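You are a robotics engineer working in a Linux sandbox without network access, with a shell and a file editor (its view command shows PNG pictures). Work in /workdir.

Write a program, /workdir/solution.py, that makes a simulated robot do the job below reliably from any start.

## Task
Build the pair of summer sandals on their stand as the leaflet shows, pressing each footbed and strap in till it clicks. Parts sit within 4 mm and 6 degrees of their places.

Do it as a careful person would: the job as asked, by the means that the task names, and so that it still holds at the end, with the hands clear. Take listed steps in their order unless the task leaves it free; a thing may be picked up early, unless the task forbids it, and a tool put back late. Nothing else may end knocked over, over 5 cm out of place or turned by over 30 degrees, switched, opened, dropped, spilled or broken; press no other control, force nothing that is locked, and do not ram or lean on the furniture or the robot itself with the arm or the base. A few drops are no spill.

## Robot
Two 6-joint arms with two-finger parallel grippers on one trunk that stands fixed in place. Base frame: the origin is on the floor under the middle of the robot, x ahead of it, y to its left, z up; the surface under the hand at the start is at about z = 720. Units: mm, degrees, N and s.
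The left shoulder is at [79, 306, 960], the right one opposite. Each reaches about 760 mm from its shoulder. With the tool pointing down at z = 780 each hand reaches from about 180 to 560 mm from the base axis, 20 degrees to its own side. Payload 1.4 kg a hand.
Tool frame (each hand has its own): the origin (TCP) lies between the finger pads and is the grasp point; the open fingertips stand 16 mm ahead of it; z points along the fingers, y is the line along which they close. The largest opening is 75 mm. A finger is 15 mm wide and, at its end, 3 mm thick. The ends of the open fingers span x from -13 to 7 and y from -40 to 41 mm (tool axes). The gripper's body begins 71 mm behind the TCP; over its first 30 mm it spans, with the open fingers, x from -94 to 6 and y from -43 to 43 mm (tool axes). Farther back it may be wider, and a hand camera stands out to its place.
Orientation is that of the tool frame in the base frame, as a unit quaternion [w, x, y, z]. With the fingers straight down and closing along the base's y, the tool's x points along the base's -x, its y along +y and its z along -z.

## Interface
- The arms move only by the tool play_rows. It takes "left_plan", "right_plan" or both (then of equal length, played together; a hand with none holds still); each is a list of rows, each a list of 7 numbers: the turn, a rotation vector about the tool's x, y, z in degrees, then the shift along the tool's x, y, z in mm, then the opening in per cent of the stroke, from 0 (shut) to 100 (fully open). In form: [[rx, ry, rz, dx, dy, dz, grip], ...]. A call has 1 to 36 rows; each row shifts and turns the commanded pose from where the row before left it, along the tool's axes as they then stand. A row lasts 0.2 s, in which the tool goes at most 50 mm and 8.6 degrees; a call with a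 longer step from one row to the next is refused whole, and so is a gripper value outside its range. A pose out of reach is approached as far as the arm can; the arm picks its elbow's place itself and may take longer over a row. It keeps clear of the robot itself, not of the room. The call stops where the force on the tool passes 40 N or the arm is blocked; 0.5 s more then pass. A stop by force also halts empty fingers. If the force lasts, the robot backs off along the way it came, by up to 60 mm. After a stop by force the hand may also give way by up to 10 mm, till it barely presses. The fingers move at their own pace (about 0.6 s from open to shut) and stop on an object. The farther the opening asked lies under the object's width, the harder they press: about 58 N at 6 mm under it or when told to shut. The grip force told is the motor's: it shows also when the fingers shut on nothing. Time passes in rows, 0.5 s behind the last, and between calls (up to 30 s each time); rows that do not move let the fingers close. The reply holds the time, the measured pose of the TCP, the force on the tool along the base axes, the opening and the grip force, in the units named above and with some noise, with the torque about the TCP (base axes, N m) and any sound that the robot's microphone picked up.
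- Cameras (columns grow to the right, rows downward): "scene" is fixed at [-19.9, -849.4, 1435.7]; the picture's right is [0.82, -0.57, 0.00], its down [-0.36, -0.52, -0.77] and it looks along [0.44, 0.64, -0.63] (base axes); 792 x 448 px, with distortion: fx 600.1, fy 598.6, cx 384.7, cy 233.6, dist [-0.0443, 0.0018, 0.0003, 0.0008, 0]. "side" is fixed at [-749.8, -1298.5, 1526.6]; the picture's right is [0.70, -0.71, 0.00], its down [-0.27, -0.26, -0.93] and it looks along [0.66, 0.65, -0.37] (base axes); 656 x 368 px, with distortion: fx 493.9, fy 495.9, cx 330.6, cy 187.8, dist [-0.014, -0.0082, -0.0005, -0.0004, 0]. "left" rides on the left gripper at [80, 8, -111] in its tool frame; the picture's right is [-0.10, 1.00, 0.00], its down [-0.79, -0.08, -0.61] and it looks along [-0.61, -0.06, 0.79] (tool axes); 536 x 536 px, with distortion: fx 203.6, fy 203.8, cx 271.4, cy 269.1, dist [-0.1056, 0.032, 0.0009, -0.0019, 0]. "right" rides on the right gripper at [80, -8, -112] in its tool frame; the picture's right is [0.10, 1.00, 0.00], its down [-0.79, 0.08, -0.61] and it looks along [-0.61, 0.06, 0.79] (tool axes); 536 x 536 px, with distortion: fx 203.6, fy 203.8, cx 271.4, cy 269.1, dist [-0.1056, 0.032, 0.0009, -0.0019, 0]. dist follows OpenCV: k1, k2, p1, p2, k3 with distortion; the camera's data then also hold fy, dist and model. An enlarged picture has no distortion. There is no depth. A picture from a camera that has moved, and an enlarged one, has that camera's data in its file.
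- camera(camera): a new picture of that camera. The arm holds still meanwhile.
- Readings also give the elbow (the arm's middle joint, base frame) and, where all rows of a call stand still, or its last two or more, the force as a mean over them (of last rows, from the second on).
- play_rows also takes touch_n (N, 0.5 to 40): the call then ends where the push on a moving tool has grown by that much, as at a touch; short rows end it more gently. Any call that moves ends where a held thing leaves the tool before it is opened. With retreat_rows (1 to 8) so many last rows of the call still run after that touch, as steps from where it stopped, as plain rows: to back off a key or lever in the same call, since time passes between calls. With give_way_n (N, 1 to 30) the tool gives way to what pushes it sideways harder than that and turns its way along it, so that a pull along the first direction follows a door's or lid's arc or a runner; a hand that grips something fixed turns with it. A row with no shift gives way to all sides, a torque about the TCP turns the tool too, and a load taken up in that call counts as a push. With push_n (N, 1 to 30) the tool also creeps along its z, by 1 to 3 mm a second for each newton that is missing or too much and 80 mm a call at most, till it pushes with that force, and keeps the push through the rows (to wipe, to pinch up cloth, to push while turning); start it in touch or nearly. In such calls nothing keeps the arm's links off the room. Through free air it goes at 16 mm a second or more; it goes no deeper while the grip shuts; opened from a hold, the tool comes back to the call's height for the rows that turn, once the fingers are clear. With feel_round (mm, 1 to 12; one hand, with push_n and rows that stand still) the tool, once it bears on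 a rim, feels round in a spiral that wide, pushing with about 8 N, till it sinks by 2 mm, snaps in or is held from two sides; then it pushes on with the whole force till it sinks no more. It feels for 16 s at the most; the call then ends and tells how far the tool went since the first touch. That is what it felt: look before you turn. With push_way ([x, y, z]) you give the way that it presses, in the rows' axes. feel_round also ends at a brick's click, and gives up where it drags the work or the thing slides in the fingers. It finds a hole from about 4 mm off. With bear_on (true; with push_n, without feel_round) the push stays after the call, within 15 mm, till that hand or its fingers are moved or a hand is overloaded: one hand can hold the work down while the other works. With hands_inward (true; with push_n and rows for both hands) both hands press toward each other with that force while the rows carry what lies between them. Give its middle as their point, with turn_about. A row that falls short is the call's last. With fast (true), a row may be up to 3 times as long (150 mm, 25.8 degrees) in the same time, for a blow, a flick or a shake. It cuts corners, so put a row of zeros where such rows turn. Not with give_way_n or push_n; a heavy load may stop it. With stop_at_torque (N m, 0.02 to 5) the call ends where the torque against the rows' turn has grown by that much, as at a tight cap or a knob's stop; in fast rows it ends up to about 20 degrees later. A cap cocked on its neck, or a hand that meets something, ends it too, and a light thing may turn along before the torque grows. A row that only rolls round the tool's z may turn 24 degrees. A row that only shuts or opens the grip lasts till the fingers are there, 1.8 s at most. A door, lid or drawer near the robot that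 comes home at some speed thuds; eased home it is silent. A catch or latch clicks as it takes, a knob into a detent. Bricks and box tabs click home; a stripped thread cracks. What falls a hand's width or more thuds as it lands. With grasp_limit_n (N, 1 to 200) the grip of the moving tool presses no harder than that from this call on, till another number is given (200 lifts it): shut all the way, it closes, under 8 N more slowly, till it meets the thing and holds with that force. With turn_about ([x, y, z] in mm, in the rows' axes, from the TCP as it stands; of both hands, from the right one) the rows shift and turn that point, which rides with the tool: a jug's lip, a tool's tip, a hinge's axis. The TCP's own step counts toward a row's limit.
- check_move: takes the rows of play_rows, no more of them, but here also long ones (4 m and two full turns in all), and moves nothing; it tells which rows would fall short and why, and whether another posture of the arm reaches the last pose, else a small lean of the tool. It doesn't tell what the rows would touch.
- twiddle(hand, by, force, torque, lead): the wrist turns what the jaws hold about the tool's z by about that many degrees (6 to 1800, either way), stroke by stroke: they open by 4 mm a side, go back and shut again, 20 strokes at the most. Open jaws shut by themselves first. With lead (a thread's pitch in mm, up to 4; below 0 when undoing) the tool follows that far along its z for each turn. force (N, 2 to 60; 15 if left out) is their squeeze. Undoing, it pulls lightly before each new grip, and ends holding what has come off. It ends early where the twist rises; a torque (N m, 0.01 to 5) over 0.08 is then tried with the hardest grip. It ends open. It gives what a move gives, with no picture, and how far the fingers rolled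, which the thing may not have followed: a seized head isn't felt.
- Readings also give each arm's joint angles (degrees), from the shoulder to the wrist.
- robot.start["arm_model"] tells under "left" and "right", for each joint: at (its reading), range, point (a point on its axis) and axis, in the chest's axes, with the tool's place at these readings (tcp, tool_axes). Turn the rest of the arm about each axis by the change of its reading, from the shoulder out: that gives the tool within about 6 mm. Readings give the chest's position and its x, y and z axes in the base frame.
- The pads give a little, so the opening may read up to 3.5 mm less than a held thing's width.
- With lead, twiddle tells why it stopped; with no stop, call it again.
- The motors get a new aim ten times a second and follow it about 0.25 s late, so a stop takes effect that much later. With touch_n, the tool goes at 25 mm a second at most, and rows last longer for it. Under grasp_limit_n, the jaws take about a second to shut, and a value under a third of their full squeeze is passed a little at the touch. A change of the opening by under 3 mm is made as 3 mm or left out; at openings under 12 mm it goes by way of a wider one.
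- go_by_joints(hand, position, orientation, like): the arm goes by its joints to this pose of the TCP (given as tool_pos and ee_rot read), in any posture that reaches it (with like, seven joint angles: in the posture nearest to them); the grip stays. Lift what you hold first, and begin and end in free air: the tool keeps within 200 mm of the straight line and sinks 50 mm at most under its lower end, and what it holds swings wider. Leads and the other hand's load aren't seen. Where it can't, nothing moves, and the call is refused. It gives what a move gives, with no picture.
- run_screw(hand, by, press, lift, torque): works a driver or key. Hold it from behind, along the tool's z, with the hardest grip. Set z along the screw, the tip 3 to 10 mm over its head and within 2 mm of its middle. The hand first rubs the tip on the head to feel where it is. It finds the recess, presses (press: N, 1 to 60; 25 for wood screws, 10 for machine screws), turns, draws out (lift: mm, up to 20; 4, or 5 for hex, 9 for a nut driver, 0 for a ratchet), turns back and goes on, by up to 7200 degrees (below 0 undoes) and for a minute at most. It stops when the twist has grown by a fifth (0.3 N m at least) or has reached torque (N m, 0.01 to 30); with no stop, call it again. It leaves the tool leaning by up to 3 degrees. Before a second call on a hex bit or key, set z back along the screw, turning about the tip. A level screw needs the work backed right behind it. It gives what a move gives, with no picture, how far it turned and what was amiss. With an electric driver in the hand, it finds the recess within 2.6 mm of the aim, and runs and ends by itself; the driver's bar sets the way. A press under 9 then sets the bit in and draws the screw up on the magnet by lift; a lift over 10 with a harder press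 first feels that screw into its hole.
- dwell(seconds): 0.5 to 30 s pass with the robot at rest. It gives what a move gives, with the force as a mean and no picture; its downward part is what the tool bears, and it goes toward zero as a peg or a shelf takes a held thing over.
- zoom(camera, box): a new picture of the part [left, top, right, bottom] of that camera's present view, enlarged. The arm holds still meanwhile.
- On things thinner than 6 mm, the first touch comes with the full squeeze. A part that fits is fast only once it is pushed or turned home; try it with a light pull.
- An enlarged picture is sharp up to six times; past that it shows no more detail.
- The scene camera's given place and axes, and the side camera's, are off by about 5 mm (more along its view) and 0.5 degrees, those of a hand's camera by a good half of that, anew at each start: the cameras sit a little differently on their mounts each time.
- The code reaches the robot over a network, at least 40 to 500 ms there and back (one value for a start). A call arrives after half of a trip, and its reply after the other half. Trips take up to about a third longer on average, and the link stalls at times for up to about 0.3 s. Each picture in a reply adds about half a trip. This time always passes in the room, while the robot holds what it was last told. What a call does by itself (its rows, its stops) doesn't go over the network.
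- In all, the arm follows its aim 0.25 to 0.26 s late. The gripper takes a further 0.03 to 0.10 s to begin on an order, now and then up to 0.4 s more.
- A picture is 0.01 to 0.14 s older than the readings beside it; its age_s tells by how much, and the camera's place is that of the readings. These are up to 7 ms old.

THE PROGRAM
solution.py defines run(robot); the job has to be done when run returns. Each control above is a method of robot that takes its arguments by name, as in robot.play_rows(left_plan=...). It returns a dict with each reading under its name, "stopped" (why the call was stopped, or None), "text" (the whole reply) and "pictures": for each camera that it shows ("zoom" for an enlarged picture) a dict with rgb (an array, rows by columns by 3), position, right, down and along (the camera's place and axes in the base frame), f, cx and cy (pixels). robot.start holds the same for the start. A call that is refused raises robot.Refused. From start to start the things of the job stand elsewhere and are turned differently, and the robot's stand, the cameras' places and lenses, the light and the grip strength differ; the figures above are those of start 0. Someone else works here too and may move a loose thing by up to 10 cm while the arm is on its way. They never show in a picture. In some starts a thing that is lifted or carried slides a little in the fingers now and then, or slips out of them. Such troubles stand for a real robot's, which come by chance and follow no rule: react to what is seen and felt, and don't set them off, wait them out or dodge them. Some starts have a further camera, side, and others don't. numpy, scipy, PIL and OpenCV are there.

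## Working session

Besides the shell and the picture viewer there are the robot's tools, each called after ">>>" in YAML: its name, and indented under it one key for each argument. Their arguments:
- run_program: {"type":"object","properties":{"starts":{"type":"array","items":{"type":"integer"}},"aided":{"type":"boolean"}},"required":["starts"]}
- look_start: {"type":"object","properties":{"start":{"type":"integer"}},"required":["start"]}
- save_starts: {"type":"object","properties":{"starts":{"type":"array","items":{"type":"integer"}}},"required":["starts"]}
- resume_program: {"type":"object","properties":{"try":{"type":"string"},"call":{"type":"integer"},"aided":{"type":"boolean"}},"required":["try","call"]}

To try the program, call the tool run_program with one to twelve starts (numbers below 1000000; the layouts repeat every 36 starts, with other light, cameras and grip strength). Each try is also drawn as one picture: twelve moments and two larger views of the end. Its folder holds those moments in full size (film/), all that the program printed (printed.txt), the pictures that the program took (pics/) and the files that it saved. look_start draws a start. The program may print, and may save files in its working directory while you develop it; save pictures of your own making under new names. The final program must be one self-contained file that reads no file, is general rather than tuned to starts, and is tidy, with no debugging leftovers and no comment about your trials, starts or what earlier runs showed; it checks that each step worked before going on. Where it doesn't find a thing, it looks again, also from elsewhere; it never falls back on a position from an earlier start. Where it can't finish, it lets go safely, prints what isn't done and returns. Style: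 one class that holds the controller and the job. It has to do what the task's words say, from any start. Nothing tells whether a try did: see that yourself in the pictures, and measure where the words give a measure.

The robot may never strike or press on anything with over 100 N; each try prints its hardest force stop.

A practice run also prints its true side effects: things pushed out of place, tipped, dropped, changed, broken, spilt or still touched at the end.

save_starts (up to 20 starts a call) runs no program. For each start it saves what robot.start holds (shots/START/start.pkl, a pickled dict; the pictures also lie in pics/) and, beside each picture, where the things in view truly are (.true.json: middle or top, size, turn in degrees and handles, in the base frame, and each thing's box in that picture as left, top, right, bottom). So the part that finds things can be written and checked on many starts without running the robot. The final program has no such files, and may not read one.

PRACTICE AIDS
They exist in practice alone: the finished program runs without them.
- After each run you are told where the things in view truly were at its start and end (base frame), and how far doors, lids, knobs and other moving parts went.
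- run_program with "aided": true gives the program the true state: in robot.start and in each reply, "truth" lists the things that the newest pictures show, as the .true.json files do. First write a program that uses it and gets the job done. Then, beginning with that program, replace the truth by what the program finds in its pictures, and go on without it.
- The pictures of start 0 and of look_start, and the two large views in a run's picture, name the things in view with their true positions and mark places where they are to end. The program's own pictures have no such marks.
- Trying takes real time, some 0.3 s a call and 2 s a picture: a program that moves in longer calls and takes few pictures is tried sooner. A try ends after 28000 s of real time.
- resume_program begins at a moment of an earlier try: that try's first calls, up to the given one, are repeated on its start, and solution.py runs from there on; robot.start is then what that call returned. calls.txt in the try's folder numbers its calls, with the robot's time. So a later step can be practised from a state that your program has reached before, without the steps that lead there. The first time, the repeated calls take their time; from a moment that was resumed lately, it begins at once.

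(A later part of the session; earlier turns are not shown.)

```bash
cd /workdir && cat src/a_geometry.py src/b_shapes.py
```

```text
"""Builds a pair of summer sandals on their stand with two arms and their hand cameras."""
from functools import lru_cache
from itertools import chain, islice, permutations, product
from types import SimpleNamespace as Record

import cv2
import numpy as np
from scipy.spatial.transform import Rotation

# ----------------------------------------------------------------------------- poses (mm, degrees)


def pose(turn=(0, 0, 0), shift=(0, 0, 0)):
    """The 4 x 4 pose of a rotation vector and a shift; both may be stacks."""
    turn, shift = np.broadcast_arrays(np.asarray(turn, float), np.asarray(shift, float))
    T = np.zeros(turn.shape[:-1] + (4, 4))
    matrices = Rotation.from_rotvec(np.radians(turn).reshape(-1, 3)).as_matrix()
    T[..., :3, :3] = matrices.reshape(turn.shape + (3,))
    T[..., :3, 3] = shift
    T[..., 3, 3] = 1
    return T


def at(x=0, y=0, z=0):
    return pose(shift=np.stack(np.broadcast_arrays(x, y, z), -1))


def turned(x=0, y=0, z=0):
    return pose(np.stack(np.broadcast_arrays(x, y, z), -1))


def step(v):
    """The pose of six numbers, the turn first."""
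    v = np.asarray(v, float)
    return pose(v[..., :3], v[..., 3:])


def numbers(T):
    """The reverse of step."""
    turn = Rotation.from_matrix(T[..., :3, :3].reshape(-1, 3, 3)).as_rotvec(degrees=True)
    return np.concatenate([turn.reshape(T.shape[:-2] + (3,)), T[..., :3, 3]], -1)


inv = np.linalg.inv
norm = np.linalg.norm


def apply(T, points):
    return np.asarray(points, float) @ np.swapaxes(T[..., :3, :3], -1, -2) + (
        T[..., None, :3, 3] if T.ndim > 2 else T[:3, 3])


def unit(v):
    return v / (norm(v, axis=-1, keepdims=True) + 1e-12)


def between(A, B, parts):
    """Poses on the straight way from A to B, at these fractions of it."""
    return A @ step(np.multiply.outer(parts, numbers(inv(A) @ B)))


def apart(A, B):
    """The angle and the distance between two poses."""
    v = numbers(inv(A) @ B)
    return norm(v[..., :3], axis=-1), norm(v[..., 3:], axis=-1)


# ----------------------------------------------------------------------------- the arms

SIDE = {"left": 1, "right": -1}
JOINT_LOW = np.array([-148, -88, 2, -88, 2, -118.0])
JOINT_HIGH = np.array([173, 118, 175, 88, 178, 118.0])
UPPER_ARM, FOREARM = 264, np.hypot(245, 60)
FLANGE = pose((0, 180, 0), (-44, 0, -166.3))


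def links(hand, q):
    """The frames of the six links and of the tool at the joint angles q (the shoulder's first)."""
    s, q = SIDE[hand], np.moveaxis(np.asarray(q, float), -1, 0)
    frames = [at(60, 300 * s, 960) @ turned(z=-s * q[0])]
    for link in (at(20) @ turned(y=q[1]), at(z=264) @ turned(y=q[2] - 90), at(245, 0, 60) @ turned(y=q[3] - 90),
                 at(z=-74) @ turned(x=s * (q[4] - 90)), turned(z=s * q[5]), FLANGE):
        frames.append(frames[-1] @ link)
    return frames


def joints(hand, T):
    """The joint angles for tool poses, and the room left to the nearest limit (below 0: out of reach)."""
    s, x, z = SIDE[hand], T[..., :3, 0], T[..., :3, 2]
    wrist = T[..., :3, 3] - 44 * x - 166.3 * z - (60, 300 * s, 960)
    yaw = np.arctan2(wrist[..., 1], wrist[..., 0])
    c, n = np.cos(yaw), np.sin(yaw)
    z_out, z_side = z[..., 0] * c + z[..., 1] * n, z[..., 1] * c - z[..., 0] * n
    x_out, x_side = x[..., 0] * c + x[..., 1] * n, x[..., 1] * c - x[..., 0] * n
    pitch, swing = np.arctan2(-z_out, -z[..., 2]), np.arcsin(np.clip(z_side, -1, 1))
    out = np.hypot(wrist[..., 0], wrist[..., 1]) - 20 + 74 * np.sin(pitch)
    up = wrist[..., 2] + 74 * np.cos(pitch)
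    span = np.hypot(out, up)
    bend = np.arccos(np.clip((span ** 2 - UPPER_ARM ** 2 - FOREARM ** 2) / (2 * UPPER_ARM * FOREARM), -1, 1))
    shoulder = np.arctan2(out, up) - np.arctan2(FOREARM * np.sin(bend), UPPER_ARM + FOREARM * np.cos(bend))
    elbow = bend + np.arctan2(60, 245)
    roll = np.arctan2(-x_side * np.cos(swing) - (x_out * np.sin(pitch) + x[..., 2] * np.cos(pitch)) * np.sin(swing),
                      x[..., 2] * np.sin(pitch) - x_out * np.cos(pitch))
    q = np.degrees(np.stack([-s * yaw, shoulder, elbow, (pitch - shoulder - elbow) % (2 * np.pi) - np.pi,
                             np.pi / 2 + s * swing, s * roll], -1))
    return q, np.minimum(np.minimum(q - JOINT_LOW, JOINT_HIGH - q).min(-1), (UPPER_ARM + FOREARM - span) / 1.5)


# ----------------------------------------------------------------------------- shapes, made of six-sided cells

FELT, TABLE, WOOD, PRINT, CORK, SOLE, TAN, BRASS, SHINE, RED, WHITE, BLUE, GREY, OTHER = range(14)
FACES = np.array([[0, 1, 2, 3], [4, 5, 6, 7], [0, 1, 5, 4], [1, 2, 6, 5], [2, 3, 7, 6], [3, 0, 4, 7]])


def along_edges(starts, ends, spacing):
    """Evenly spaced points on line segments, and the segments' directions there."""
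    starts, ends = starts.reshape(-1, 3), ends.reshape(-1, 3)
    counts = np.round(norm(ends - starts, axis=1) / spacing + 0.2).astype(int)
    index = np.repeat(np.arange(len(counts)), counts)
    parts = (np.arange(len(index)) - np.repeat(np.cumsum(counts) - counts, counts) + 0.5) / counts[index]
    return starts[index] + (ends - starts)[index] * parts[:, None], unit(ends - starts)[index]


def loft(sections, material, spacing=None, ribs=False):
    """A solid through a row of quadrilaterals; with a spacing, its edges are looked for in pictures."""
    sections = np.asarray(sections, float)
    corners = np.concatenate([sections[:-1], sections[1:]], 1)
    faces, centres = corners[:, FACES], corners.mean(1)
    normals = unit(np.cross(faces[:, :, 2] - faces[:, :, 0], faces[:, :, 3] - faces[:, :, 1]))
    normals *= np.sign(((faces.mean(2) - centres[:, None]) * normals).sum(-1))[..., None]
    rings = sections if ribs else sections[[0, -1]]
    points, tangents = along_edges(np.concatenate([sections[:-1], rings]),
                                   np.concatenate([sections[1:], np.roll(rings, 1, 1)]), spacing or 1e9)
    return Record(corners=corners, centres=centres, radii=norm(corners - centres[:, None], axis=2).max(1),
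                  normals=normals, offsets=(normals * faces.mean(2)).sum(-1), points=points, tangents=tangents,
                  materials=np.full(len(corners), material))


def join(shapes):
    shapes = list(shapes)
    return Record(**{key: np.concatenate([vars(s)[key] for s in shapes]) for key in vars(shapes[0])})


def placed(shape, T):
    normals = shape.normals @ T[:3, :3].T
    return Record(**{**vars(shape), "corners": apply(T, shape.corners), "centres": apply(T, shape.centres),
                     "normals": normals, "offsets": shape.offsets + normals @ T[:3, 3],
                     "points": apply(T, shape.points), "tangents": shape.tangents @ T[:3, :3].T})


def block(x, y, levels, material, spacing=None):
    """An upright block about (x, y); each level gives a height and the half sizes there."""
    signs = ((-1, -1), (1, -1), (1, 1), (-1, 1))
    return loft([[(x + i * a, y + j * b, z) for i, j in signs] for z, a, b in levels], material, spacing)


def cast(shape, rays):
    """Depth, material and normal where rays from the origin first meet a shape."""
    i, j = np.nonzero((shape.centres ** 2).sum(1) - (rays @ shape.centres.T) ** 2 < shape.radii ** 2)
    rate = np.einsum("pkj,pj->pk", shape.normals[j], rays[i]) + 1e-12
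    depths = shape.offsets[j] / rate
    entries = np.where(rate < 0, depths, -np.inf)
    entry = entries.max(1)
    hits = np.nonzero((entry < np.where(rate > 0, depths, np.inf).min(1)) & (entry > 0))[0]
    hits = hits[np.argsort(-entry[hits])]
    depth, material, normal = np.full(len(rays), 1e4), np.full(len(rays), OTHER), np.zeros((len(rays), 3))
    depth[i[hits]], material[i[hits]] = entry[hits], shape.materials[j[hits]]
    normal[i[hits]] = shape.normals[j[hits], entries[hits].argmax(1)]
    return depth, material, normal


def clearance(shape, points, radii=0.0, enough=20.0):
    """How far a set of balls stays off a shape."""
    radii = np.broadcast_to(radii, points.shape[:-1]).ravel()
    points = points.reshape(-1, 3)
    room = (radii.max() + enough)
    near = np.nonzero((shape.corners.min(1) < points.max(0) + room).all(1)
                      & (shape.corners.max(1) > points.min(0) - room).all(1))[0]
    centres = shape.centres[near]
    squares = (points ** 2).sum(1)[:, None] - 2 * points @ centres.T + (centres ** 2).sum(1)
    i, j = np.nonzero(squares < (shape.radii[near] + radii[:, None] + enough) ** 2)
    gaps = (np.einsum("pkj,pj->pk", shape.normals[near[j]], points[i]) - shape.offsets[near[j]]).max(1)
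    gaps = np.maximum(gaps, np.sqrt(np.abs(squares[i, j])) - shape.radii[near[j]])
    return (gaps - radii[i]).min(initial=enough)


# The sole of the right sandal from heel to toe: y, x of its inner side, x of its outer side.
SOLE_OUTLINE = np.array([
    (-117.4, -7.9, 10.8), (-111.3, -18.3, 20.1), (-105.5, -23.1, 24.8), (-95, -27.5, 29.3), (-83, -29.6, 31.0),
    (-60, -26.0, 30.2), (-40, -23.1, 29.7), (-24, -21.9, 29.7), (-12, -23.6, 30.6), (5, -29.2, 33.5),
    (20, -35.2, 36.9), (33, -40.7, 40.4), (42, -43.0, 41.0), (60, -45.1, 38.9), (78, -47.7, 35.9),
    (89.6, -45.5, 29.2), (99.5, -42.1, 21.7), (109.7, -35.3, 9.6), (115.5, -27.1, -0.8), (117.3, -21.9, -5.6)])
PINS = ((30.7, -83.5), (101, -83.5), (36.5, -107), (96, -107), (16.5, 97.5), (96, 98.7))
TABLE_Z, FELT_Z = 720, 729
STAND_TOP, SANDAL_OFFSET = 14, 65
PLATFORM_TOP, RECESS_FLOOR, SOCKET_TOP, SOCKET_FLOOR = 24, 20, 20.2, 6
FOOTBED_TOP, FOOTBED_INSET = 12, 4
TANG, STRAP_WIDTH, STRAP_WALL = 17.0, 19.9, 2.6
# For each strap: the x and y of its middle in the right sandal, half its span, and its arch's height.
STRAPS = {
    "red": Record(x=-6.55, y=81.15, half=46.75, rise=33.5, material=RED),
    "white": Record(x=-0.75, y=38.95, half=48.75, rise=50.3, material=WHITE),
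    "blue": Record(x=2.9, y=-7.3, half=38.15, rise=71.0, material=BLUE)}
# A finger from its tip to its root: z, x of its front and back edges, y of its inner and outer faces.
FINGER = np.array([(16, 6, -3.7, 0, 2.5), (14.8, 6, -7, 0, 3.1), (-11, 6.5, -29, 0.7, 7.3),
                   (-26, 6.7, -42, 1.6, 13.2), (-38, 6, -54, 1.5, 17), (-48, 6, -72, 1.7, 20),
                   (-55, 6, -90, 2, 22), (-71, 6, -94, 2, 24)])


def sole_ring(mirror, inset, z):
    """The sole's outline, drawn in by inset: up its outer side and down its inner side."""
    y, inner, outer = SOLE_OUTLINE.T
    ring = np.concatenate([np.c_[outer, y], np.c_[inner, y][::-1]])
    normals = unit(np.roll(ring, -1, 0) - ring) @ [[0, -1], [1, 0]]
    mitres = normals + np.roll(normals, 1, 0)
    ring = ring - inset * mitres / (mitres * normals).sum(1, keepdims=True)
    return np.c_[ring * (mirror, 1), np.full(len(ring), z)]


def sole_slab(mirror, lower, upper, material, spacing=None):
    """A layer in the sole's shape; lower and upper give the inset and the height of its faces."""
    low, high, n = sole_ring(mirror, *lower), sole_ring(mirror, *upper), len(SOLE_OUTLINE)
    return loft(np.stack([low[:n], high[:n], high[::-1][:n], low[::-1][:n]], 1), material, spacing)


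def top_edges(shape):
    """The shape with only the edges on its top to be looked for."""
    on_top = shape.points[:, 2] > shape.corners[..., 2].max() - 0.01
    return Record(**{**vars(shape), "points": shape.points[on_top], "tangents": shape.tangents[on_top]})


def stand_shape():
    shapes = [block(0, 0, [(0, 131, 131), (STAND_TOP - 1.2, 131, 131)], WOOD, 9),
              block(0, 0, [(STAND_TOP - 1.2, 131, 131), (STAND_TOP, 129.8, 129.8)], WOOD)]
    for mirror in (1, -1):
        mark = top_edges(sole_slab(mirror, (0, STAND_TOP - 0.5), (0, STAND_TOP + 0.02), PRINT, 9))
        shapes.append(placed(mark, at(mirror * SANDAL_OFFSET)))
        shapes += [block(mirror * x, y, [(STAND_TOP, 3.7, 3.7), (STAND_TOP + 9, 2.2, 2.2)], BRASS) for x, y in PINS]
    return join(shapes)


def socket_shape():
    """A brass socket; what is looked for is the shiny ring round its mouth, but for the rounded corners."""
    shapes = [block(0, 0, [(2, 5, 10.9), (SOCKET_TOP - 0.4, 5, 10.9)], BRASS)]
    for a, b, top, material in ((5, 10.9, SOCKET_TOP, SHINE), (3.7, 9.65, SOCKET_TOP + 0.02, BRASS)):
        shapes.append(top_edges(block(0, 0, [(SOCKET_TOP - 0.4, a, b), (top, a, b)], material, 5)))
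    return join(shapes)


def platform_shape(mirror):
    rim = np.stack([sole_ring(mirror, *corner) for corner in
                    ((-0.2, RECESS_FLOOR), (-0.2, PLATFORM_TOP), (1.4, PLATFORM_TOP), (3.3, RECESS_FLOOR))], 1)
    shapes = [sole_slab(mirror, (-0.2, 0), (-0.2, 4.7), SOLE, 7),
              sole_slab(mirror, (-0.2, 4.7), (-0.2, RECESS_FLOOR), CORK),
              top_edges(loft(np.concatenate([rim, rim[:1]]), CORK, 7))]
    return join(shapes + [placed(socket_shape(), at(mirror * strap.x + end * strap.half, strap.y))
                          for strap in STRAPS.values() for end in (1, -1)])


def footbed_shape(mirror):
    return join([sole_slab(mirror, (FOOTBED_INSET + 1.3, 0), (FOOTBED_INSET, 1.3), TAN, 5),
                 sole_slab(mirror, (FOOTBED_INSET, 1.3), (FOOTBED_INSET, 10.2), TAN),
                 sole_slab(mirror, (FOOTBED_INSET, 10.2), (FOOTBED_INSET + 1.8, FOOTBED_TOP), TAN, 5)])


def arch(strap, count):
    """Points and outward normals of the middle of a strap's wall; x runs along its span, z up from the tangs."""
    angles = np.linspace(0, np.pi, 2001)
    line = np.c_[strap.half * np.sign(np.cos(angles)) * np.abs(np.cos(angles)) ** 0.8,
                 0 * angles, strap.rise * np.abs(np.sin(angles)) ** 0.8]
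    lengths = np.r_[0, np.cumsum(norm(np.diff(line, axis=0), axis=1))]
    index = np.minimum(np.searchsorted(lengths, np.linspace(0, lengths[-1], count)), len(line) - 1)
    return line[index], np.cross((0, 1, 0), unit(np.gradient(line, axis=0)))[index]


def strap_shape(strap):
    line, normals = arch(strap, 25)
    sections = [line + normals * i * STRAP_WALL / 2 + (0, j * STRAP_WIDTH / 2, 0)
                for i, j in ((1, 1), (1, -1), (-1, -1), (-1, 1))]
    levels = [(-TANG, 0.7, 6.8), (1.2 - TANG, 1.35, 7.4), (0, 1.35, 7.4)]
    return join([loft(np.stack(sections, 1), strap.material, 4, ribs=True)]
                + [block(end * strap.half, 0, levels, BRASS, 2.5) for end in (1, -1)])


def gripper_shape(opening, spacing=None):
    shapes = [block(-44, 0, [(-101, 50, 43), (-71, 50, 43)], GREY)]
    for side in (1, -1):
        sections = np.array([[(x, side * (opening / 2 + y), z) for x, y in
                              ((front, inner), (front, outer), (back, outer), (back, inner))]
                             for z, front, back, inner, outer in FINGER])
        shapes += [loft(sections[:4], GREY, spacing), loft(sections[3:], GREY)]
    return join(shapes)


def board_shape():
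    """The felt board with its strap holders; the origin lies on the felt."""
    shapes = [block(0, 0, [(-9, 440, 165), (-0.1, 440, 165)], WOOD, 25), block(0, 0, [(-1, 435, 160), (0, 435, 160)], FELT, 25)]
    for side in (1, -1):
        for end in (1, -1):
            shapes += [block(side * x + end * STRAPS[name].half, -135, [(0, 7, 11), (8, 7, 11)], WOOD)
                       for name, x in (("blue", 255), ("white", 380))]
            shapes.append(block(side * 418, 45 + end * STRAPS["red"].half, [(0, 11, 7), (8, 11, 7)], WOOD))
    return join(shapes)


def heap_shape(places):
    """A dome over these places of the table, for a heap of cloth."""
    centre, angles = places.mean(0), np.linspace(0, 2 * np.pi, 25)
    ways = np.c_[np.cos(angles), np.sin(angles)]
    directions = unit(places - centre)
    radii = [norm(places - centre, axis=1)[directions @ way > 0.996].max(initial=20) for way in ways]
    profile = ((0.05, 0), (1, 0), (0.8, 70), (0.05, 125))
    return loft([[(*(centre + part * radius * way), TABLE_Z + z) for part, z in profile]
                 for radius, way in zip(radii, ways)], OTHER)


def limb_balls(hand, q, camera):
    """Balls that cover the arm from the elbow to the gripper's motor, with the camera and its stick."""
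    frames = links(hand, q)
    stick = np.linspace((-15, 0, -150), camera, 9)
    groups = ((frames[2], np.linspace((0, 0, 0), (245, 0, 60), 7), 45), (frames[3], [(0, 0, -37), (45, 0, -74)], 40),
              (frames[6], np.linspace((-44, 0, -112), (-44, 0, -166), 4), 33), (frames[6], stick[:-1], 10),
              (frames[6], stick[-1:], 20))
    return (np.concatenate([apply(T, centres) for T, centres, _ in groups], -2),
            np.concatenate([[radius] * len(centres) for _, centres, radius in groups]))


@lru_cache
def gripper_balls(opening):
    """Points over the skin of the gripper, dense at the fingertips, and the room to keep round each."""
    body, *fingers = gripper_shape(opening).corners
    grid = np.array([(x, y, z) for x in np.linspace(-94, 6, 8) for y in np.linspace(-43, 43, 7) for z in (-71, -101)])
    fingers = np.array(fingers)
    points = np.concatenate([along_edges(fingers[:, :4], fingers[:, 4:], 3.5)[0], fingers[:, :4].reshape(-1, 3), grid,
                             along_edges(fingers[:, :4], np.roll(fingers[:, :4], 1, 1), 9)[0]])
    return points, np.clip(-points[:, 2] / 50, 0, 1.5)


# ----------------------------------------------------------------------------- ways to hold the parts


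def hold(T, width, gap, away, cost, skew=np.eye(4)):
    """A tool pose in a part's frame, the width held, the play to open by, and the way that the hand comes from.

    With a skew the hand comes at the part askew, and the part turns square to the fingers as they shut.
    """
    return Record(T=skew @ T, square=T, width=width, opening=width + gap, away=np.array(away, float), cost=cost)


def tip_at(attitude, point, direction):
    """The tool pose of this attitude whose fingertips reach just as far as point, along direction."""
    tips = apply(attitude, [(6, 0, 15.5), (-4.6, 0, 15.5)])
    middle = tips.mean(0)
    return at(*(point - middle - np.asarray(direction) * ((tips - middle) @ direction).max())) @ attitude


def sole_holds(mirror, inset, level, stations):
    """Across a sole's narrow part, with the fingertips level above its underside."""
    holds = []
    for rank, y in enumerate(stations):
        inner, outer = (np.interp([y - 8, y + 8], SOLE_OUTLINE[:, 0], SOLE_OUTLINE[:, k]) for k in (1, 2))
        middle, width = mirror * (inner + outer) / 2, (outer - inner).mean() - 2 * inset
        point = np.array([middle.mean(), y, level])
        for yaw, lean in product((90, -90), range(-21, 57, 7)):
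            attitude = turned(z=yaw - np.degrees((middle[1] - middle[0]) / 16)) @ turned(y=180 - lean)
            T, cost = tip_at(attitude, point, (0, 0, -1)), rank + (lean / 25) ** 2
            holds += [hold(T, width, 18, (0, 0, 1), cost), hold(T, width, 9, (0, 0, 1), cost + 2)]
            if lean > 40:
                holds += [hold(T, width, 21, (0, 0, 1), cost + 10 + abs(skew) / 2, at(*point) @ turned(z=skew) @ at(*-point))
                          for skew in (-16, -9, 9, 16)]
    return holds


def strap_holds(strap):
    """From above by the two edges of the crown, or from either side by the faces of the wall."""
    holds = []
    for half_turn in (turned(), turned(z=180)):
        for lean in range(-45, 46, 15):
            T = half_turn @ at(z=strap.rise) @ turned(y=180 - lean) @ at(5, 0, -4)
            holds.append(hold(T, STRAP_WIDTH, 14, (0, 0, 1), (lean / 30) ** 2))
        line, normals = arch(strap, 13)
        for k, flip, swing, depth in product((6, 1, 3, 9, 11), (1, -1), range(-15, 56, 10), (6, 2)):
            wall = np.eye(4)
            wall[:3, :3] = np.c_[np.cross(flip * normals[k], (0, 1, 0)), flip * normals[k], (0, 1, 0)]
            point = line[k] + (0, depth, 0) + wall[:3, 0] * 6 * np.tan(np.radians(18 - swing))
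            holds.append(hold(half_turn @ tip_at(wall @ turned(y=-swing), point, (0, 1, 0)), STRAP_WALL, 18,
                              -half_turn[:3, 1], 1 + ((swing - 15) / 25) ** 2 + 2 * (depth < 4) + (k != 6)))
    return holds
```

```bash
cd /workdir && cat src/c_vision.py src/d_control.py | head -c 29000
```

```text
# ----------------------------------------------------------------------------- fitting shapes to pictures

COLOURS = np.array([(64, 92, 99), (152, 125, 95), (170, 138, 96), (104, 82, 64), (180, 152, 115), (150, 148, 140),
                    (195, 165, 118), (125, 98, 42), (255, 235, 150), (150, 38, 48), (180, 180, 177), (48, 62, 125),
                    (46, 46, 46), (120, 115, 110)])
# Brightness and two hues from logarithms of red, green and blue. Shade changes the first, so it counts little.
TONE_AXES = np.array([[0.13, 0.13, 0.13], [0.7, 0, -0.7], [-0.5, 1.0, -0.5]], np.float32)


def tones(rgb):
    return np.log(np.asarray(rgb, np.float32) + 14) @ TONE_AXES.T


PALETTE = tones(COLOURS)


def picture(data):
    """What is kept of a picture; pure black stands for parts that weren't seen."""
    unseen = cv2.morphologyEx((data["rgb"].max(2) == 0).astype(np.uint8), cv2.MORPH_OPEN, np.ones((9, 9)))
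    return Record(tones=tones(data["rgb"]), f=data["f"], centre=np.array([data["cx"], data["cy"]]) - 0.5,
                  seen=np.pad(cv2.dilate(unseen, np.ones((7, 7)))[2:-2, 2:-2] == 0, 2), slopes={})


def lens_matrix(data):
    return np.array([[data["f"], 0, data["cx"] - 0.5], [0, data.get("fy", data["f"]), data["cy"] - 0.5], [0, 0, 1]])


def pixels(pic, points):
    return points[..., :2] / np.maximum(points[..., 2:], 5) * pic.f + pic.centre


def lookup(image, uv):
    u = np.clip(uv[..., 0] + 0.5, 0, image.shape[1] - 1).astype(np.int32)
    v = np.clip(uv[..., 1] + 0.5, 0, image.shape[0] - 1).astype(np.int32)
    return image.reshape((-1,) + image.shape[2:]).take(v * image.shape[1] + u, axis=0)


def crossways(points, tangents):
    """The normals, in the picture, of edges given in the camera's frame."""
    along = unit(tangents[..., :2] - points[..., :2] / np.maximum(points[..., 2:], 5) * tangents[..., 2:])
    return np.stack([along[..., 1], -along[..., 0]], -1)


def visible_edges(pic, shape, Z, around):
    """The edges that a shape at Z shows among the things around it, with the change of tone to expect."""
    own = placed(shape, Z)
    scene = join([own, around])
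    sight = np.cross(own.tangents, unit(own.points))
    index = np.nonzero(lookup(pic.seen, pixels(pic, own.points)) & (norm(sight, axis=1) > 0.3))[0]
    points, aside = own.points[index], 0.15 * unit(sight[index])
    (depth_a, stuff_a, normal_a), (depth_b, stuff_b, normal_b) = (cast(scene, unit(points + s * aside)) for s in (1, -1))
    contrast = PALETTE[stuff_a] - PALETTE[stuff_b]
    signed = (norm(contrast, axis=1) > 0.17) & (stuff_a != OTHER) & (stuff_b != OTHER)
    drawn = signed | (stuff_a != stuff_b) | (np.abs(depth_a - depth_b) > 6) | ((normal_a * normal_b).sum(1) < 0.5)
    keep = drawn & (np.abs(np.minimum(depth_a, depth_b) - norm(points, axis=1)) < 1.5)
    contrast = np.where(signed[:, None], unit(contrast), (1, 0, 0))
    return Record(points=shape.points[index[keep]], tangents=shape.tangents[index[keep]], signed=signed[keep],
                  contrast=contrast[keep].astype(np.float32), weights=np.where(signed[keep], 1, 0.35))


def edge_scores(pic, edges, poses, blur):
    """For each pose, how much of the edges lies on changes of tone that run their way."""
    if blur not in pic.slopes:
        soft = cv2.GaussianBlur(pic.tones, (0, 0), blur)
        pic.slopes[blur] = np.stack([cv2.Sobel(soft, -1, 1, 0), cv2.Sobel(soft, -1, 0, 1)], -1) * (blur * 0.3)
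    pick = slice(None, None, len(edges.points) // 200 + 1)
    points = apply(poses, edges.points[pick]).astype(np.float32)
    normals = crossways(points, (edges.tangents[pick] @ np.swapaxes(poses[:, :3, :3], 1, 2)).astype(np.float32))
    uv = pixels(pic, points)
    slope = (lookup(pic.slopes[blur], uv) * edges.contrast[pick, :, None]).sum(2)
    across = slope[..., 0] * normals[..., 0] + slope[..., 1] * normals[..., 1]
    along = np.abs(slope[..., 0] * normals[..., 1] - slope[..., 1] * normals[..., 0])
    across = np.where(edges.signed[pick], across, np.abs(across))
    fits = np.maximum(across - along, 0) / (np.abs(across) + along + np.where(edges.signed[pick], 0.06, 0.03))
    return (fits * lookup(pic.seen, uv)) @ edges.weights[pick] / edges.weights[pick].sum()


def find_edges(pic, edges, Z, reach):
    """Where each edge point shows in the picture, up to about reach pixels off; its normal; how clear it is."""
    points = apply(Z, edges.points)
    uv, normals = pixels(pic, points), crossways(points, edges.tangents @ Z[:3, :3].T)
    offsets = np.arange(-2 * reach - 2, 2 * reach + 2.1, 0.5)
    soft, profiles = cv2.GaussianBlur(pic.tones, (0, 0), 0.8), 0
    for aside in (-3, -1.5, 0, 1.5, 3):
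        grid = (uv + aside * normals[:, ::-1] * (1, -1))[:, None] + offsets[:, None] * normals[:, None]
        profiles += cv2.remap(soft, grid.astype(np.float32), None, cv2.INTER_LINEAR, borderMode=cv2.BORDER_REPLICATE)
    slopes = np.gradient(np.einsum("nkc,nc->nk", profiles / 5, edges.contrast), 0.5, axis=1)
    slopes = np.where(edges.signed[:, None], slopes, np.abs(slopes))
    before, here, after = slopes[:, :-2], slopes[:, 1:-1], slopes[:, 2:]
    peaks = np.where((here >= before) & (here > after), np.maximum(here, 0), 0)
    best = np.arange(len(uv)), (peaks * np.exp(-0.5 * (offsets[1:-1] / reach) ** 2)).argmax(1)
    vertex = 0.25 * (before - after)[best] / np.minimum((before - 2 * here + after)[best], -1e-9)
    clear = np.clip((peaks[best] - 0.006) / np.where(edges.signed, 0.02, 0.012), 0, 1)
    return uv + (offsets[1:-1][best[1]] + np.clip(vertex, -0.25, 0.25))[:, None] * normals, normals, clear


def search(pic, edges, Z, covariance, rng):
    """The best fitting pose near Z, by sampling ever more finely round the best ones so far."""
    root = np.linalg.cholesky(covariance)
    draws = rng.normal(size=(1200, 6))
    draws[0] = 0
    shifts = pixels(pic, apply(Z @ step(draws[:60] @ root.T), edges.points[::5]))
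    spread = np.sqrt(((shifts - shifts[0]) ** 2).sum(-1).mean())
    for blur in (12, 8, 6, 4, 3, 2, 1.5):
        if blur <= max(spread * 0.6, 2):
            scores = edge_scores(pic, edges, Z @ step(draws @ root.T), blur) - 0.003 * (draws ** 2).sum(1)
            best = draws[np.argsort(-scores)[:16]]
            scatter = rng.normal(size=(320, 6)) * min(0.5, 1.3 * blur / spread)
            mixes = (best[rng.integers(16, size=320)] - best[rng.integers(16, size=320)]) * rng.random((320, 1)) ** 2
            draws = np.concatenate([best, np.repeat(best, 20, 0) + scatter * rng.random((320, 1)) + mixes])
    return Z @ step(best[0] @ root.T)


def fit(pic, shape, guess, covariance, around, rng):
    """Fits a shape's pose in the camera's frame. Gives the pose, what the picture tells of it, and a quality."""
    results = []
    while len(results) < 3 and not any(result.quality > 0.8 for result in results):
        results.append(fit_once(pic, shape, guess, covariance, around, rng))
    return max(results, key=lambda result: result.quality)


def fit_once(pic, shape, guess, covariance, around, rng):
    Z, prior = guess, inv(covariance)
    edges = visible_edges(pic, shape, Z, around)
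    if edges.weights.sum() > 12:
        Z = search(pic, edges, Z, covariance, rng)
    for reach in (4, 2.5, 1.5):
        edges = visible_edges(pic, shape, Z, around) if reach > 2 else edges
        if edges.weights.sum() <= 12:
            return Record(Z=guess, quality=0.0, count=0)
        found, normals, clear = find_edges(pic, edges, Z, reach)
        noise = np.hypot(0.5, 0.2 * pic.f / apply(Z, edges.points)[:, 2])
        share = min(1, 40 / edges.weights.sum())
        for _ in range(4):
            misses = ((pixels(pic, apply(Z @ step(1e-3 * np.eye(7, 6, -1)), edges.points)) - found) * normals).sum(-1)
            miss, slopes = misses[0] / noise, (misses[1:] - misses[0]) / 1e-3 / noise
            weights = share * edges.weights * clear / (1 + (miss * 2 / reach) ** 2) ** 2
            information, pull = (slopes * weights) @ slopes.T, -(slopes * weights) @ miss
            change = np.linalg.solve(information + prior, pull - prior @ numbers(inv(guess) @ Z))
            Z = Z @ step(change)
    quality = (edges.weights * clear * np.exp(-0.5 * (miss / 1.5) ** 2)).sum() / edges.weights.sum()
    return Record(Z=Z, information=information, pull=pull - information @ change, quality=quality,
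                  count=edges.weights.sum())


# ----------------------------------------------------------------------------- finding things in views from above

MAP_CORNER, MAP_SIZE = np.array([760, 720]), (630, 1440)
MAP_PLACES = MAP_CORNER - np.moveaxis(np.indices(MAP_SIZE), 0, 2)
WIDE = Record(f=400, centre=np.array([500, 600]), seen=np.pad(np.ones((800, 1000), bool), 1))
NOTHING = block(0, 0, [(-20, 1, 1), (-10, 1, 1)], OTHER)


def bump(near, spread):
    """A bell round a place, over the pixels of a view from above."""
    return np.exp(-0.5 * (((MAP_PLACES - near) / spread) ** 2).sum(2))


def disc(size):
    return cv2.getStructuringElement(cv2.MORPH_ELLIPSE, (size, size))


def covered(view, corners, border):
    """The pixels of a view that cells with these corners cover."""
    mask = np.zeros(MAP_SIZE, np.uint8)
    for outline in np.clip(pixels(view, apply(inv(view.camera), corners)), -5000, 5000):
        cv2.fillConvexPoly(mask, cv2.convexHull(outline.astype(np.int32)), 1)
    return cv2.dilate(mask, disc(border)) > 0


def likeness(view, material):
    """How well each pixel's colour suits a material."""
    spread = {RED: (0.3, 0.25, 0.25), BLUE: (0.3, 0.2, 0.1), WHITE: (0.25, 0.11, 0.06), FELT: (0.25, 0.13, 0.07)}
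    misses = (view.tones - PALETTE[material]) / np.float32(spread.get(material, (0.25, 0.2, 0.08)))
    return np.exp(-0.5 * (misses ** 2).sum(2)) * view.seen


def patches(view, material, gaps, least):
    """Where a view shows a material, with narrow gaps filled and narrow parts left out."""
    mask = cv2.medianBlur((likeness(view, material) > 0.25).astype(np.uint8), 5)
    return cv2.morphologyEx(cv2.morphologyEx(mask, cv2.MORPH_CLOSE, disc(gaps)), cv2.MORPH_OPEN, disc(least)) > 0


def felt_pose(votes):
    """The pose of the board whose felt takes in most of the votes in a view from above."""
    options = []
    for yaw in range(-12, 13):
        turn = cv2.getRotationMatrix2D((MAP_SIZE[1] / 2, MAP_SIZE[0] / 2), -yaw, 1)
        sums = cv2.blur(cv2.warpAffine(votes, turn, MAP_SIZE[::-1]), (870, 320), borderType=cv2.BORDER_CONSTANT)
        _, best, _, place = cv2.minMaxLoc(sums)
        options.append((best, yaw, MAP_CORNER - (cv2.invertAffineTransform(turn) @ (*place, 1))[::-1]))
    _, yaw, place = max(options)
    return at(*place, FELT_Z) @ turned(z=yaw - 90)


def edge_field(view, blur):
    """The strength and the doubled direction of the edges near each pixel, as complex numbers."""
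    if ("field", blur) not in view.slopes:
        soft = cv2.GaussianBlur(view.tones * np.float32([1.6, 1, 1]), (0, 0), 0.8)
        slopes = (cv2.Sobel(soft, -1, 1, 0) + 1j * cv2.Sobel(soft, -1, 0, 1)) / 8 * view.seen[..., None]
        doubled = (slopes ** 2).sum(2)
        parts = cv2.GaussianBlur(np.dstack([doubled.real, doubled.imag, np.abs(doubled)]).astype(np.float32), (0, 0), blur)
        view.slopes["field", blur] = (parts[..., 0] + 1j * parts[..., 1]) / (parts[..., 2] + 0.0006 / blur)
    return view.slopes["field", blur]


def distinct(poses, rating, count, gap):
    """The indices of the best rated poses that differ from each other by more than gap."""
    order = np.argsort(-rating)[:3000]
    marks = np.c_[poses[order, :2, 3], 40 * poses[order, :3, 2], 60 * np.abs(poses[order, :3, 0])]
    chosen, free = [], np.ones(len(order), bool)
    while free.any() and len(chosen) < count:
        chosen.append(free.argmax())
        free &= (norm(marks - marks[chosen[-1]], axis=1) > gap) | (poses[order, :2, 1] @ poses[order[chosen[-1]], :2, 1] < -0.5)
    return order[chosen]


def proposals(view, thing, region, rng, count=3):
    """Likely poses of a thing in a region of a view, found by laying its top edges on those in the picture."""
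    colour = likeness(view, thing.material) * region
    colours = {blur: cv2.blur(cv2.dilate(colour, disc(2 * blur + 1)), (2 * blur + 1,) * 2) for blur in (3, 2, 1)}
    odds = np.cumsum(np.abs(edge_field(view, 1)) ** 2 * colours[2] ** 3 + 1e-9, dtype=float)
    skin, found = thing.shape.centres[thing.shape.materials == thing.material], []

    def rate(poses, blur):
        Z = (inv(view.camera) @ poses).astype(np.float32)
        points = apply(Z, rim.points[some]).astype(np.float32)
        normals = crossways(points, (rim.tangents[some] @ np.swapaxes(Z[:, :3, :3], 1, 2)).astype(np.float32))
        agreement = (lookup(edge_field(view, blur), pixels(view, points)) * (normals[..., 0] - 1j * normals[..., 1]) ** 2).real
        return np.maximum(agreement.mean(1), 0) * lookup(colours[blur], pixels(view, apply(Z, skin))).mean(1)

    for attitude in thing.attitudes if odds[-1] > 20 else ():
        rim = visible_edges(WIDE, thing.shape, at(z=420) @ turned(x=180) @ attitude, NOTHING)
        some, pick = np.linspace(0, len(rim.points) - 1, 48).astype(int), rng.integers(len(rim.points), size=15000)
        v, u = np.unravel_index(np.searchsorted(odds, rng.random(len(pick)) * odds[-1]), MAP_SIZE)
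        points, tangents = apply(attitude, rim.points)[pick], (rim.tangents @ attitude[:3, :3].T)[pick]
        yaws = rng.choice((0, 180), len(u)) - np.degrees(
            np.angle(edge_field(view, 2)[v, u]) / 2 + np.arctan2(tangents[:, 1], tangents[:, 0]))
        depths = view.camera[2, 3] - points[:, 2] - rng.choice(thing.floors, len(u))
        rays = np.c_[(np.c_[u, v] - view.centre) / view.f, np.ones(len(u))] * depths[:, None]
        poses = at(*apply(view.camera, rays).T) @ turned(z=yaws) @ at(*-points.T) @ attitude
        for blur, size, kept in ((3, 1, 120), (3, 0.7, 60), (2, 0.5, 40), (2, 0.3, 25), (1, 0.2, 15), (1, 0, count)):
            rating = rate(poses, blur)
            best = distinct(poses, rating, kept, 14 + 20 * (1 - size))
            poses, rating = poses[best], rating[best]
            if size:
                jolts = rng.normal(size=(len(poses), 30, 6)) * size * thing.wobble
                jolts[:, 0] = 0
                centres = at(*poses[:, :3, 3].T)[:, None]
                poses = (centres @ step(jolts) @ inv(centres) @ poses[:, None]).reshape(-1, 4, 4)
        found += zip(rating, poses)
    return [T for score, T in found if score > max(0.12, 0.6 * max(entry[0] for entry in found))]


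# The least quality of a fit where a thing is expected, and where it is searched for.
GOOD_FIT = {"fingers": 0.4, "board": 0.3, "stand": 0.45, "platform": 0.35, "footbed": 0.4, "strap": 0.4}
SURE_FIT = {"stand": 0.6, "platform": 0.45, "footbed": 0.72, "strap": 0.4}

# ----------------------------------------------------------------------------- the controller and the job

STROKE, HOVER = 75, 50
# What is unknown about an arm, and by how much: joint offsets, its base, the camera's mount, sag, and play.
OFFSETS, BASE, MOUNT, SAG, PLAY = slice(0, 6), slice(6, 12), slice(12, 18), slice(18, 22), slice(22, 28)
PLAY_SPREAD = np.array([0.08, 0.08, 0.08, 0.12, 0.12, 0.15])
ARM_SPREAD = np.r_[[1.8] * 6, 0.8, 1, 0.5, 3, 3, 3, 0.35, 0.35, 0.35, 3, 3, 5, 0.15, 0.15, 0.3, 0.4, PLAY_SPREAD]
LINK_MASSES = ((1.2, (0, 0, 130)), (0.9, (120, 0, 50)), (0.45, (20, 0, -55)), (0.4, (0, 0, -15)), (0.7, (-3, 0, -75)))
WORK_CENTRE = at(450, 0, 740)
PARKED = np.array([-40, 0, 95, 80, 90, 0.0])
JOINT_STIFFNESS = np.radians([80, 80, 80, 10, 10, 10])  # N m per degree
JUMP = np.array([5, 5, 5, 7, 7, 7])  # how far a thing may have been nudged, or have slid in the fingers
SLIDE = np.array([1.5, 3, 1.5, 2, 0.5, 2])  # how far a held part tends to give, in the tool's axes
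MOVE_COST = 12


def weight_torques(hand, q):
    """The torques (N m) that the arm's own weight puts on its second to fifth joints."""
    frames = links(hand, q)[1:6]
    axes = [T[..., :3, 1] for T in frames[:3]] + [SIDE[hand] * frames[3][..., :3, 0]]
    centres = [(T @ np.r_[centre, 1])[..., :3] for T, (_, centre) in zip(frames, LINK_MASSES)]
    return np.stack([sum((np.cross(centres[k] - frames[j][..., :3, 3], (0, 0, -0.00981 * LINK_MASSES[k][0])) * axis).sum(-1)
                         for k in range(j, 5)) for j, axis in enumerate(axes)], -1)


class SandalBuilder:
    """Keeps a running estimate of the arms' errors and of where all things are, and builds the sandals with it."""

    def __init__(self, robot):
        self.robot, self.rng = robot, np.random.default_rng(1)
        self.state, self.covariance = np.zeros(0), np.zeros((0, 0))
        self.arms = [self.new_arm(hand) for hand in SIDE]
        self.things, self.clutter, self.surveyed, self.clicks = [], [], None, 0
        self.board = self.new_thing("board", "board", board_shape())
        self.stand = self.new_thing("stand", "stand", stand_shape())
        self.steps = [[], []] + [[] for _ in STRAPS]
        for side, mirror in (("left", -1), ("right", 1)):
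            platform = self.new_thing(f"{side} platform", "platform", platform_shape(mirror),
                                      sole_holds(mirror, 0, 7, (-42, -52)))
            footbed = self.new_thing(f"{side} footbed", "footbed", footbed_shape(mirror),
                                     sole_holds(mirror, FOOTBED_INSET, 4, (-28, -42)))
            seats = [(platform, self.stand, at(mirror * SANDAL_OFFSET, 0, STAND_TOP)), (footbed, platform, at(z=RECESS_FLOOR))]
            seats += [(self.new_thing(f"{colour} strap", "strap", strap_shape(strap), strap_holds(strap), strap), platform,
                       at(mirror * strap.x, strap.y, SOCKET_FLOOR + TANG)) for colour, strap in STRAPS.items()]
            for tasks, (part, parent, T) in zip(self.steps, seats):
                tasks.append(Record(name=part.name, parent=parent, T=T, side=side, clicked=False, done=False))

    def new_arm(self, hand):
        lens = self.robot.start["pictures"][hand]
        arm = Record(hand=hand, lens=lens, slot=self.allot(ARM_SPREAD), q=None, grip=100.0, load=None, held=None)
        self.read(arm, self.robot.start)
        camera = at(*lens["position"])
        camera[:3, :3] = Rotation.from_matrix(np.c_[lens["right"], lens["down"], lens["along"]]).as_matrix()
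        arm.mount, arm.command, arm.lead = inv(arm.reading) @ camera, arm.reading, np.eye(4)
        return arm

    def new_thing(self, name, kind, shape, holds=(), strap=None):
        self.things.append(Record(name=name, kind=kind, shape=shape, holds=holds, strap=strap, origin=None, holder=None,
                                  slot=self.allot(np.ones(6)), sure=False, near=WORK_CENTRE[:2, 3], seat=None, presses=0, sights=[]))
        thing = self.things[-1]
        thing.material = strap.material if strap else {"stand": WOOD, "platform": CORK, "footbed": TAN, "board": FELT}[kind]
        thing.attitudes = [at(z=STRAP_WIDTH / 2) @ turned(x=90), at(z=TANG)] if strap else [np.eye(4)]
        thing.floors = (FELT_Z,) if kind == "stand" else (TABLE_Z + 2, FELT_Z, FELT_Z, FELT_Z + STAND_TOP)
        thing.wobble = np.array({"strap": (5, 5, 5, 3.5, 3.5, 1.5), "stand": (2, 2, 3, 4, 4, 8)}.get(kind, (1, 1, 3, 3.5, 3.5, 3)))
        return thing

    # ------------------------------------------------------------------------- the estimate

    def allot(self, spread):
        """Adds unknowns to the estimate and tells their place in it."""
        slot = slice(len(self.state), len(self.state) + len(spread))
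        self.state, self.covariance = np.pad(self.state, (0, len(spread))), np.pad(self.covariance, (0, len(spread)))
        self.covariance[slot, slot] = np.diag(np.square(spread))
        return slot

    def assume(self, thing, T, spread, holder=None):
        """Starts a thing's estimate afresh at T, in the room, a hand or another thing, with a spread along its axes."""
        thing.origin, thing.holder = T, holder
        self.state[thing.slot] = self.covariance[thing.slot] = self.covariance[:, thing.slot] = 0
        self.doubt(thing, spread)

    def forget(self, thing):
        thing.near = self.where(thing)[:2, 3]
        thing.origin, thing.holder, thing.sure = None, None, False

    def doubt(self, thing, spread):
        axes = np.kron(np.eye(2), thing.origin[:3, :3])
        self.covariance[thing.slot, thing.slot] += axes.T @ np.diag(np.square(spread)) @ axes

    def tool(self, arm, state=None):
        """Where the tool truly is."""
        errors = (self.state if state is None else state)[..., arm.slot]
        q = arm.q + errors[..., OFFSETS] + errors[..., PLAY]
        q[..., 1:5] += errors[..., SAG] * weight_torques(arm.hand, arm.q)
        return WORK_CENTRE @ step(errors[..., BASE]) @ inv(WORK_CENTRE) @ links(arm.hand, q)[-1]

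    def camera(self, arm, state=None):
        errors = (self.state if state is None else state)[..., arm.slot]
        return self.tool(arm, state) @ arm.mount @ step(errors[..., MOUNT])

    def where(self, thing, state=None):
        T = thing.origin @ step((self.state if state is None else state)[..., thing.slot])
        if thing.holder is None:
            return T
        return (self.tool if hasattr(thing.holder, "hand") else self.where)(thing.holder, state) @ T

    def known(self, thing):
        return thing.origin is not None and (not hasattr(thing.holder, "shape") or self.known(thing.holder))

    def solve(self, arm, T):
        """The joint readings at which the tool truly is at T, and the room left to the arm's limits."""
        errors = self.state[arm.slot]
        q, room = joints(arm.hand, WORK_CENTRE @ inv(step(errors[BASE])) @ inv(WORK_CENTRE) @ T)
        q[..., 1:5] -= errors[SAG] * weight_torques(arm.hand, q)
        q -= errors[OFFSETS] + errors[PLAY]
        return q, np.minimum(room, np.minimum(q - JOINT_LOW, JOINT_HIGH - q).min(-1))

    def linearise(self, predict, state):
        """A predicted pose, and how it changes with each unknown."""
        poses = predict(state + 1e-3 * np.eye(len(state) + 1, len(state), -1))
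        return poses[0], numbers(inv(poses[0]) @ poses[1:]).T / 1e-3

    def spread_of(self, predict):
        slopes = self.linearise(predict, self.state)[1]
        return slopes @ self.covariance @ slopes.T

    def absorb(self, predict, result):
        """Takes a fitted pose into the estimate: an iterated Kalman step."""
        state = self.state
        for _ in range(3):
            Z, slopes = self.linearise(predict, state)
            spread = slopes @ self.covariance @ slopes.T
            spread += np.diag(np.r_[[0.08] * 3, [0.15] * 3] ** 2 + 0.002 * np.diag(spread))
            gain = self.covariance @ slopes.T @ inv(np.eye(6) + result.information @ spread)
            miss = numbers(inv(Z) @ result.Z) + slopes @ (state - self.state)
            state = self.state + gain @ (result.information @ miss + result.pull)
        covariance = self.covariance - gain @ result.information @ slopes @ self.covariance
        self.state, self.covariance = state, (covariance + covariance.T) / 2

    def scene(self, without=(), arms=(), keep_out=False):
        """The table, the known things and these arms as one shape; with keep_out, also where no hand may go."""
        shapes = [block(450, 0, [(TABLE_Z - 40, 420, 1000), (TABLE_Z, 420, 1000)], TABLE)] + self.clutter
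        shapes += [placed(thing.shape, self.where(thing)) for thing in self.things
                   if self.known(thing) and not any(thing is other for other in without)]
        for arm in arms:
            shapes.append(placed(gripper_shape(arm.opening), self.tool(arm)))
            centres, radii = limb_balls(arm.hand, joints(arm.hand, self.tool(arm))[0], arm.mount[:3, 3])
            shapes += [block(x, y, [(z - r, r, r), (z + r, r, r)], GREY) for (x, y, z), r in zip(centres, 0.85 * radii)]
        if keep_out and self.board.origin is None:
            shapes.append(block(750, 0, [(TABLE_Z, 220, 500), (TABLE_Z + 280, 140, 500)], OTHER))
        elif keep_out:
            leaflet = loft([[(x, y + lean, z) for x, y in ((-300, 185), (300, 185), (300, 400), (-300, 400))]
                            for z, lean in ((-9, 0), (270, 80))], OTHER)
            shapes.append(placed(leaflet, self.where(self.board)))
        return join(shapes)

    def other(self, arm):
        return self.arms[arm is self.arms[0]]

    # ------------------------------------------------------------------------- moving

    def read(self, arm, reply):
        w, x, y, z = reply[f"{arm.hand}_ee_rot"]
        arm.reading = pose(Rotation.from_quat([x, y, z, w]).as_rotvec(degrees=True), reply[f"{arm.hand}_tool_pos"])
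        arm.opening, before, arm.q = reply[f"{arm.hand}_opening"], arm.q, joints(arm.hand, arm.reading)[0]
        arm.force = np.array(reply[f"{arm.hand}_ft_force"])
        if before is not None:
            kept = np.exp(-norm(arm.q - before) / 40)
            play = np.arange(len(self.state))[arm.slot][PLAY]
            self.state[play] *= kept
            self.covariance[play] *= kept
            self.covariance[:, play] *= kept
            self.covariance[play, play] += (1 - kept ** 2) * PLAY_SPREAD ** 2

    def play(self, arm, poses, **options):
        """Leads the command through these poses, in the frame of the readings. Tells why it stopped, if it did."""
        path = [arm.command]
        for T in poses:
            angle, distance = apart(path[-1], T)
            count = int(max(angle / 8, distance / 45)) + 1
            path += list(between(path[-1], T, np.arange(1, count + 1) / count))
        path = np.array(path)
        rows = np.c_[numbers(inv(path[:-1]) @ path[1:]), np.full(len(path) - 1, arm.grip)]
        for first in range(0, len(rows), 36):
            reply = self.robot.play_rows(**{f"{arm.hand}_plan": rows[first:first + 36].tolist()}, **options)
            self.read(arm, reply)
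            self.clicks += "snap" in str(reply.get("heard"))
            arm.command = path[min(first + 36, len(rows))]
            if reply["stopped"]:
                line = np.concatenate([between(A, B, np.linspace(0, 1, 60)) for A, B in zip(path, path[1:])])
                angles, distances = apart(line, arm.reading @ arm.lead)
                arm.command = line[np.argmin(distances + angles)]
            if arm.load is not None and arm.opening < 0.5 * arm.held.width:
                part, arm.load = arm.load, None
                self.forget(part)
                raise RuntimeError(f"the {part.name} slipped out of the fingers")
            if reply["stopped"]:
                return reply["stopped"]
        return None

    def aim(self, arm, T):
        """The reading at which the tool truly is at T."""
        q, room = self.solve(arm, T)
        if np.min(room) < 0:
            raise RuntimeError(f"a pose is out of the {arm.hand} arm's reach")
        return links(arm.hand, q)[-1]

    def slide(self, arm, T, pace=8, **options):
        """Goes straight to T, by pace mm a row."""
        start, end = arm.command @ inv(arm.lead), self.aim(arm, T)
        angle, distance = apart(start, end)
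        count = int(max(distance, 3 * angle) / pace) + 1
        return self.play(arm, between(start, end, np.arange(1, count + 1) / count) @ arm.lead, **options)

    def withdraw(self, arm, shift, pace=8):
        """Moves the tool by shift, and toward its shoulder as far as its reach requires."""
        T = at(*shift) @ self.tool(arm)
        inward = unit(np.r_[(60, 300 * SIDE[arm.hand]) - T[:2, 3], 0])
        goals = at(*np.outer(inward, np.linspace(0, 1.5, 16) * norm(shift))) @ T
        room = self.solve(arm, goals)[1]
        self.slide(arm, goals[np.argmax(np.minimum(room, 3))], pace)

    def settle(self, arm, T, tolerance=0.8, tries=6):
        """Works off what the joints' friction leaves between the tool and T. Gives the distance that remains."""
        for attempt in range(tries + 1):
            miss = inv(arm.reading) @ self.aim(arm, T)
            angle, distance = apart(np.eye(4), miss)
            if np.hypot(distance, angle) < tolerance or attempt == tries:
                break
            if distance > 25 or self.play(arm, [arm.command @ step(0.8 * numbers(miss))]):
                raise RuntimeError(f"the {arm.hand} arm is held up")
        arm.lead = inv(arm.reading) @ arm.command
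        return np.hypot(distance, angle)

    def relax(self, arm):
        """Stops leaning on whatever the hand touches."""
        if apart(arm.command, arm.reading @ arm.lead)[1] > 2:
            self.play(arm, [arm.reading @ arm.lead])

    def set_opening(self, arm, opening):
        arm.grip = float(np.clip(100 * opening / STROKE, 0, 100))
        self.play(arm, [arm.command])

    def room_for(self, arm, T, opening, scene, load=None, enough=12.0):
        """How far the arm, and a load given in the tool's frame, stay off a scene at a tool pose."""
        points, radii = gripper_balls(round(opening))
        if load is not None:
            points, radii = np.concatenate([points, loa
```

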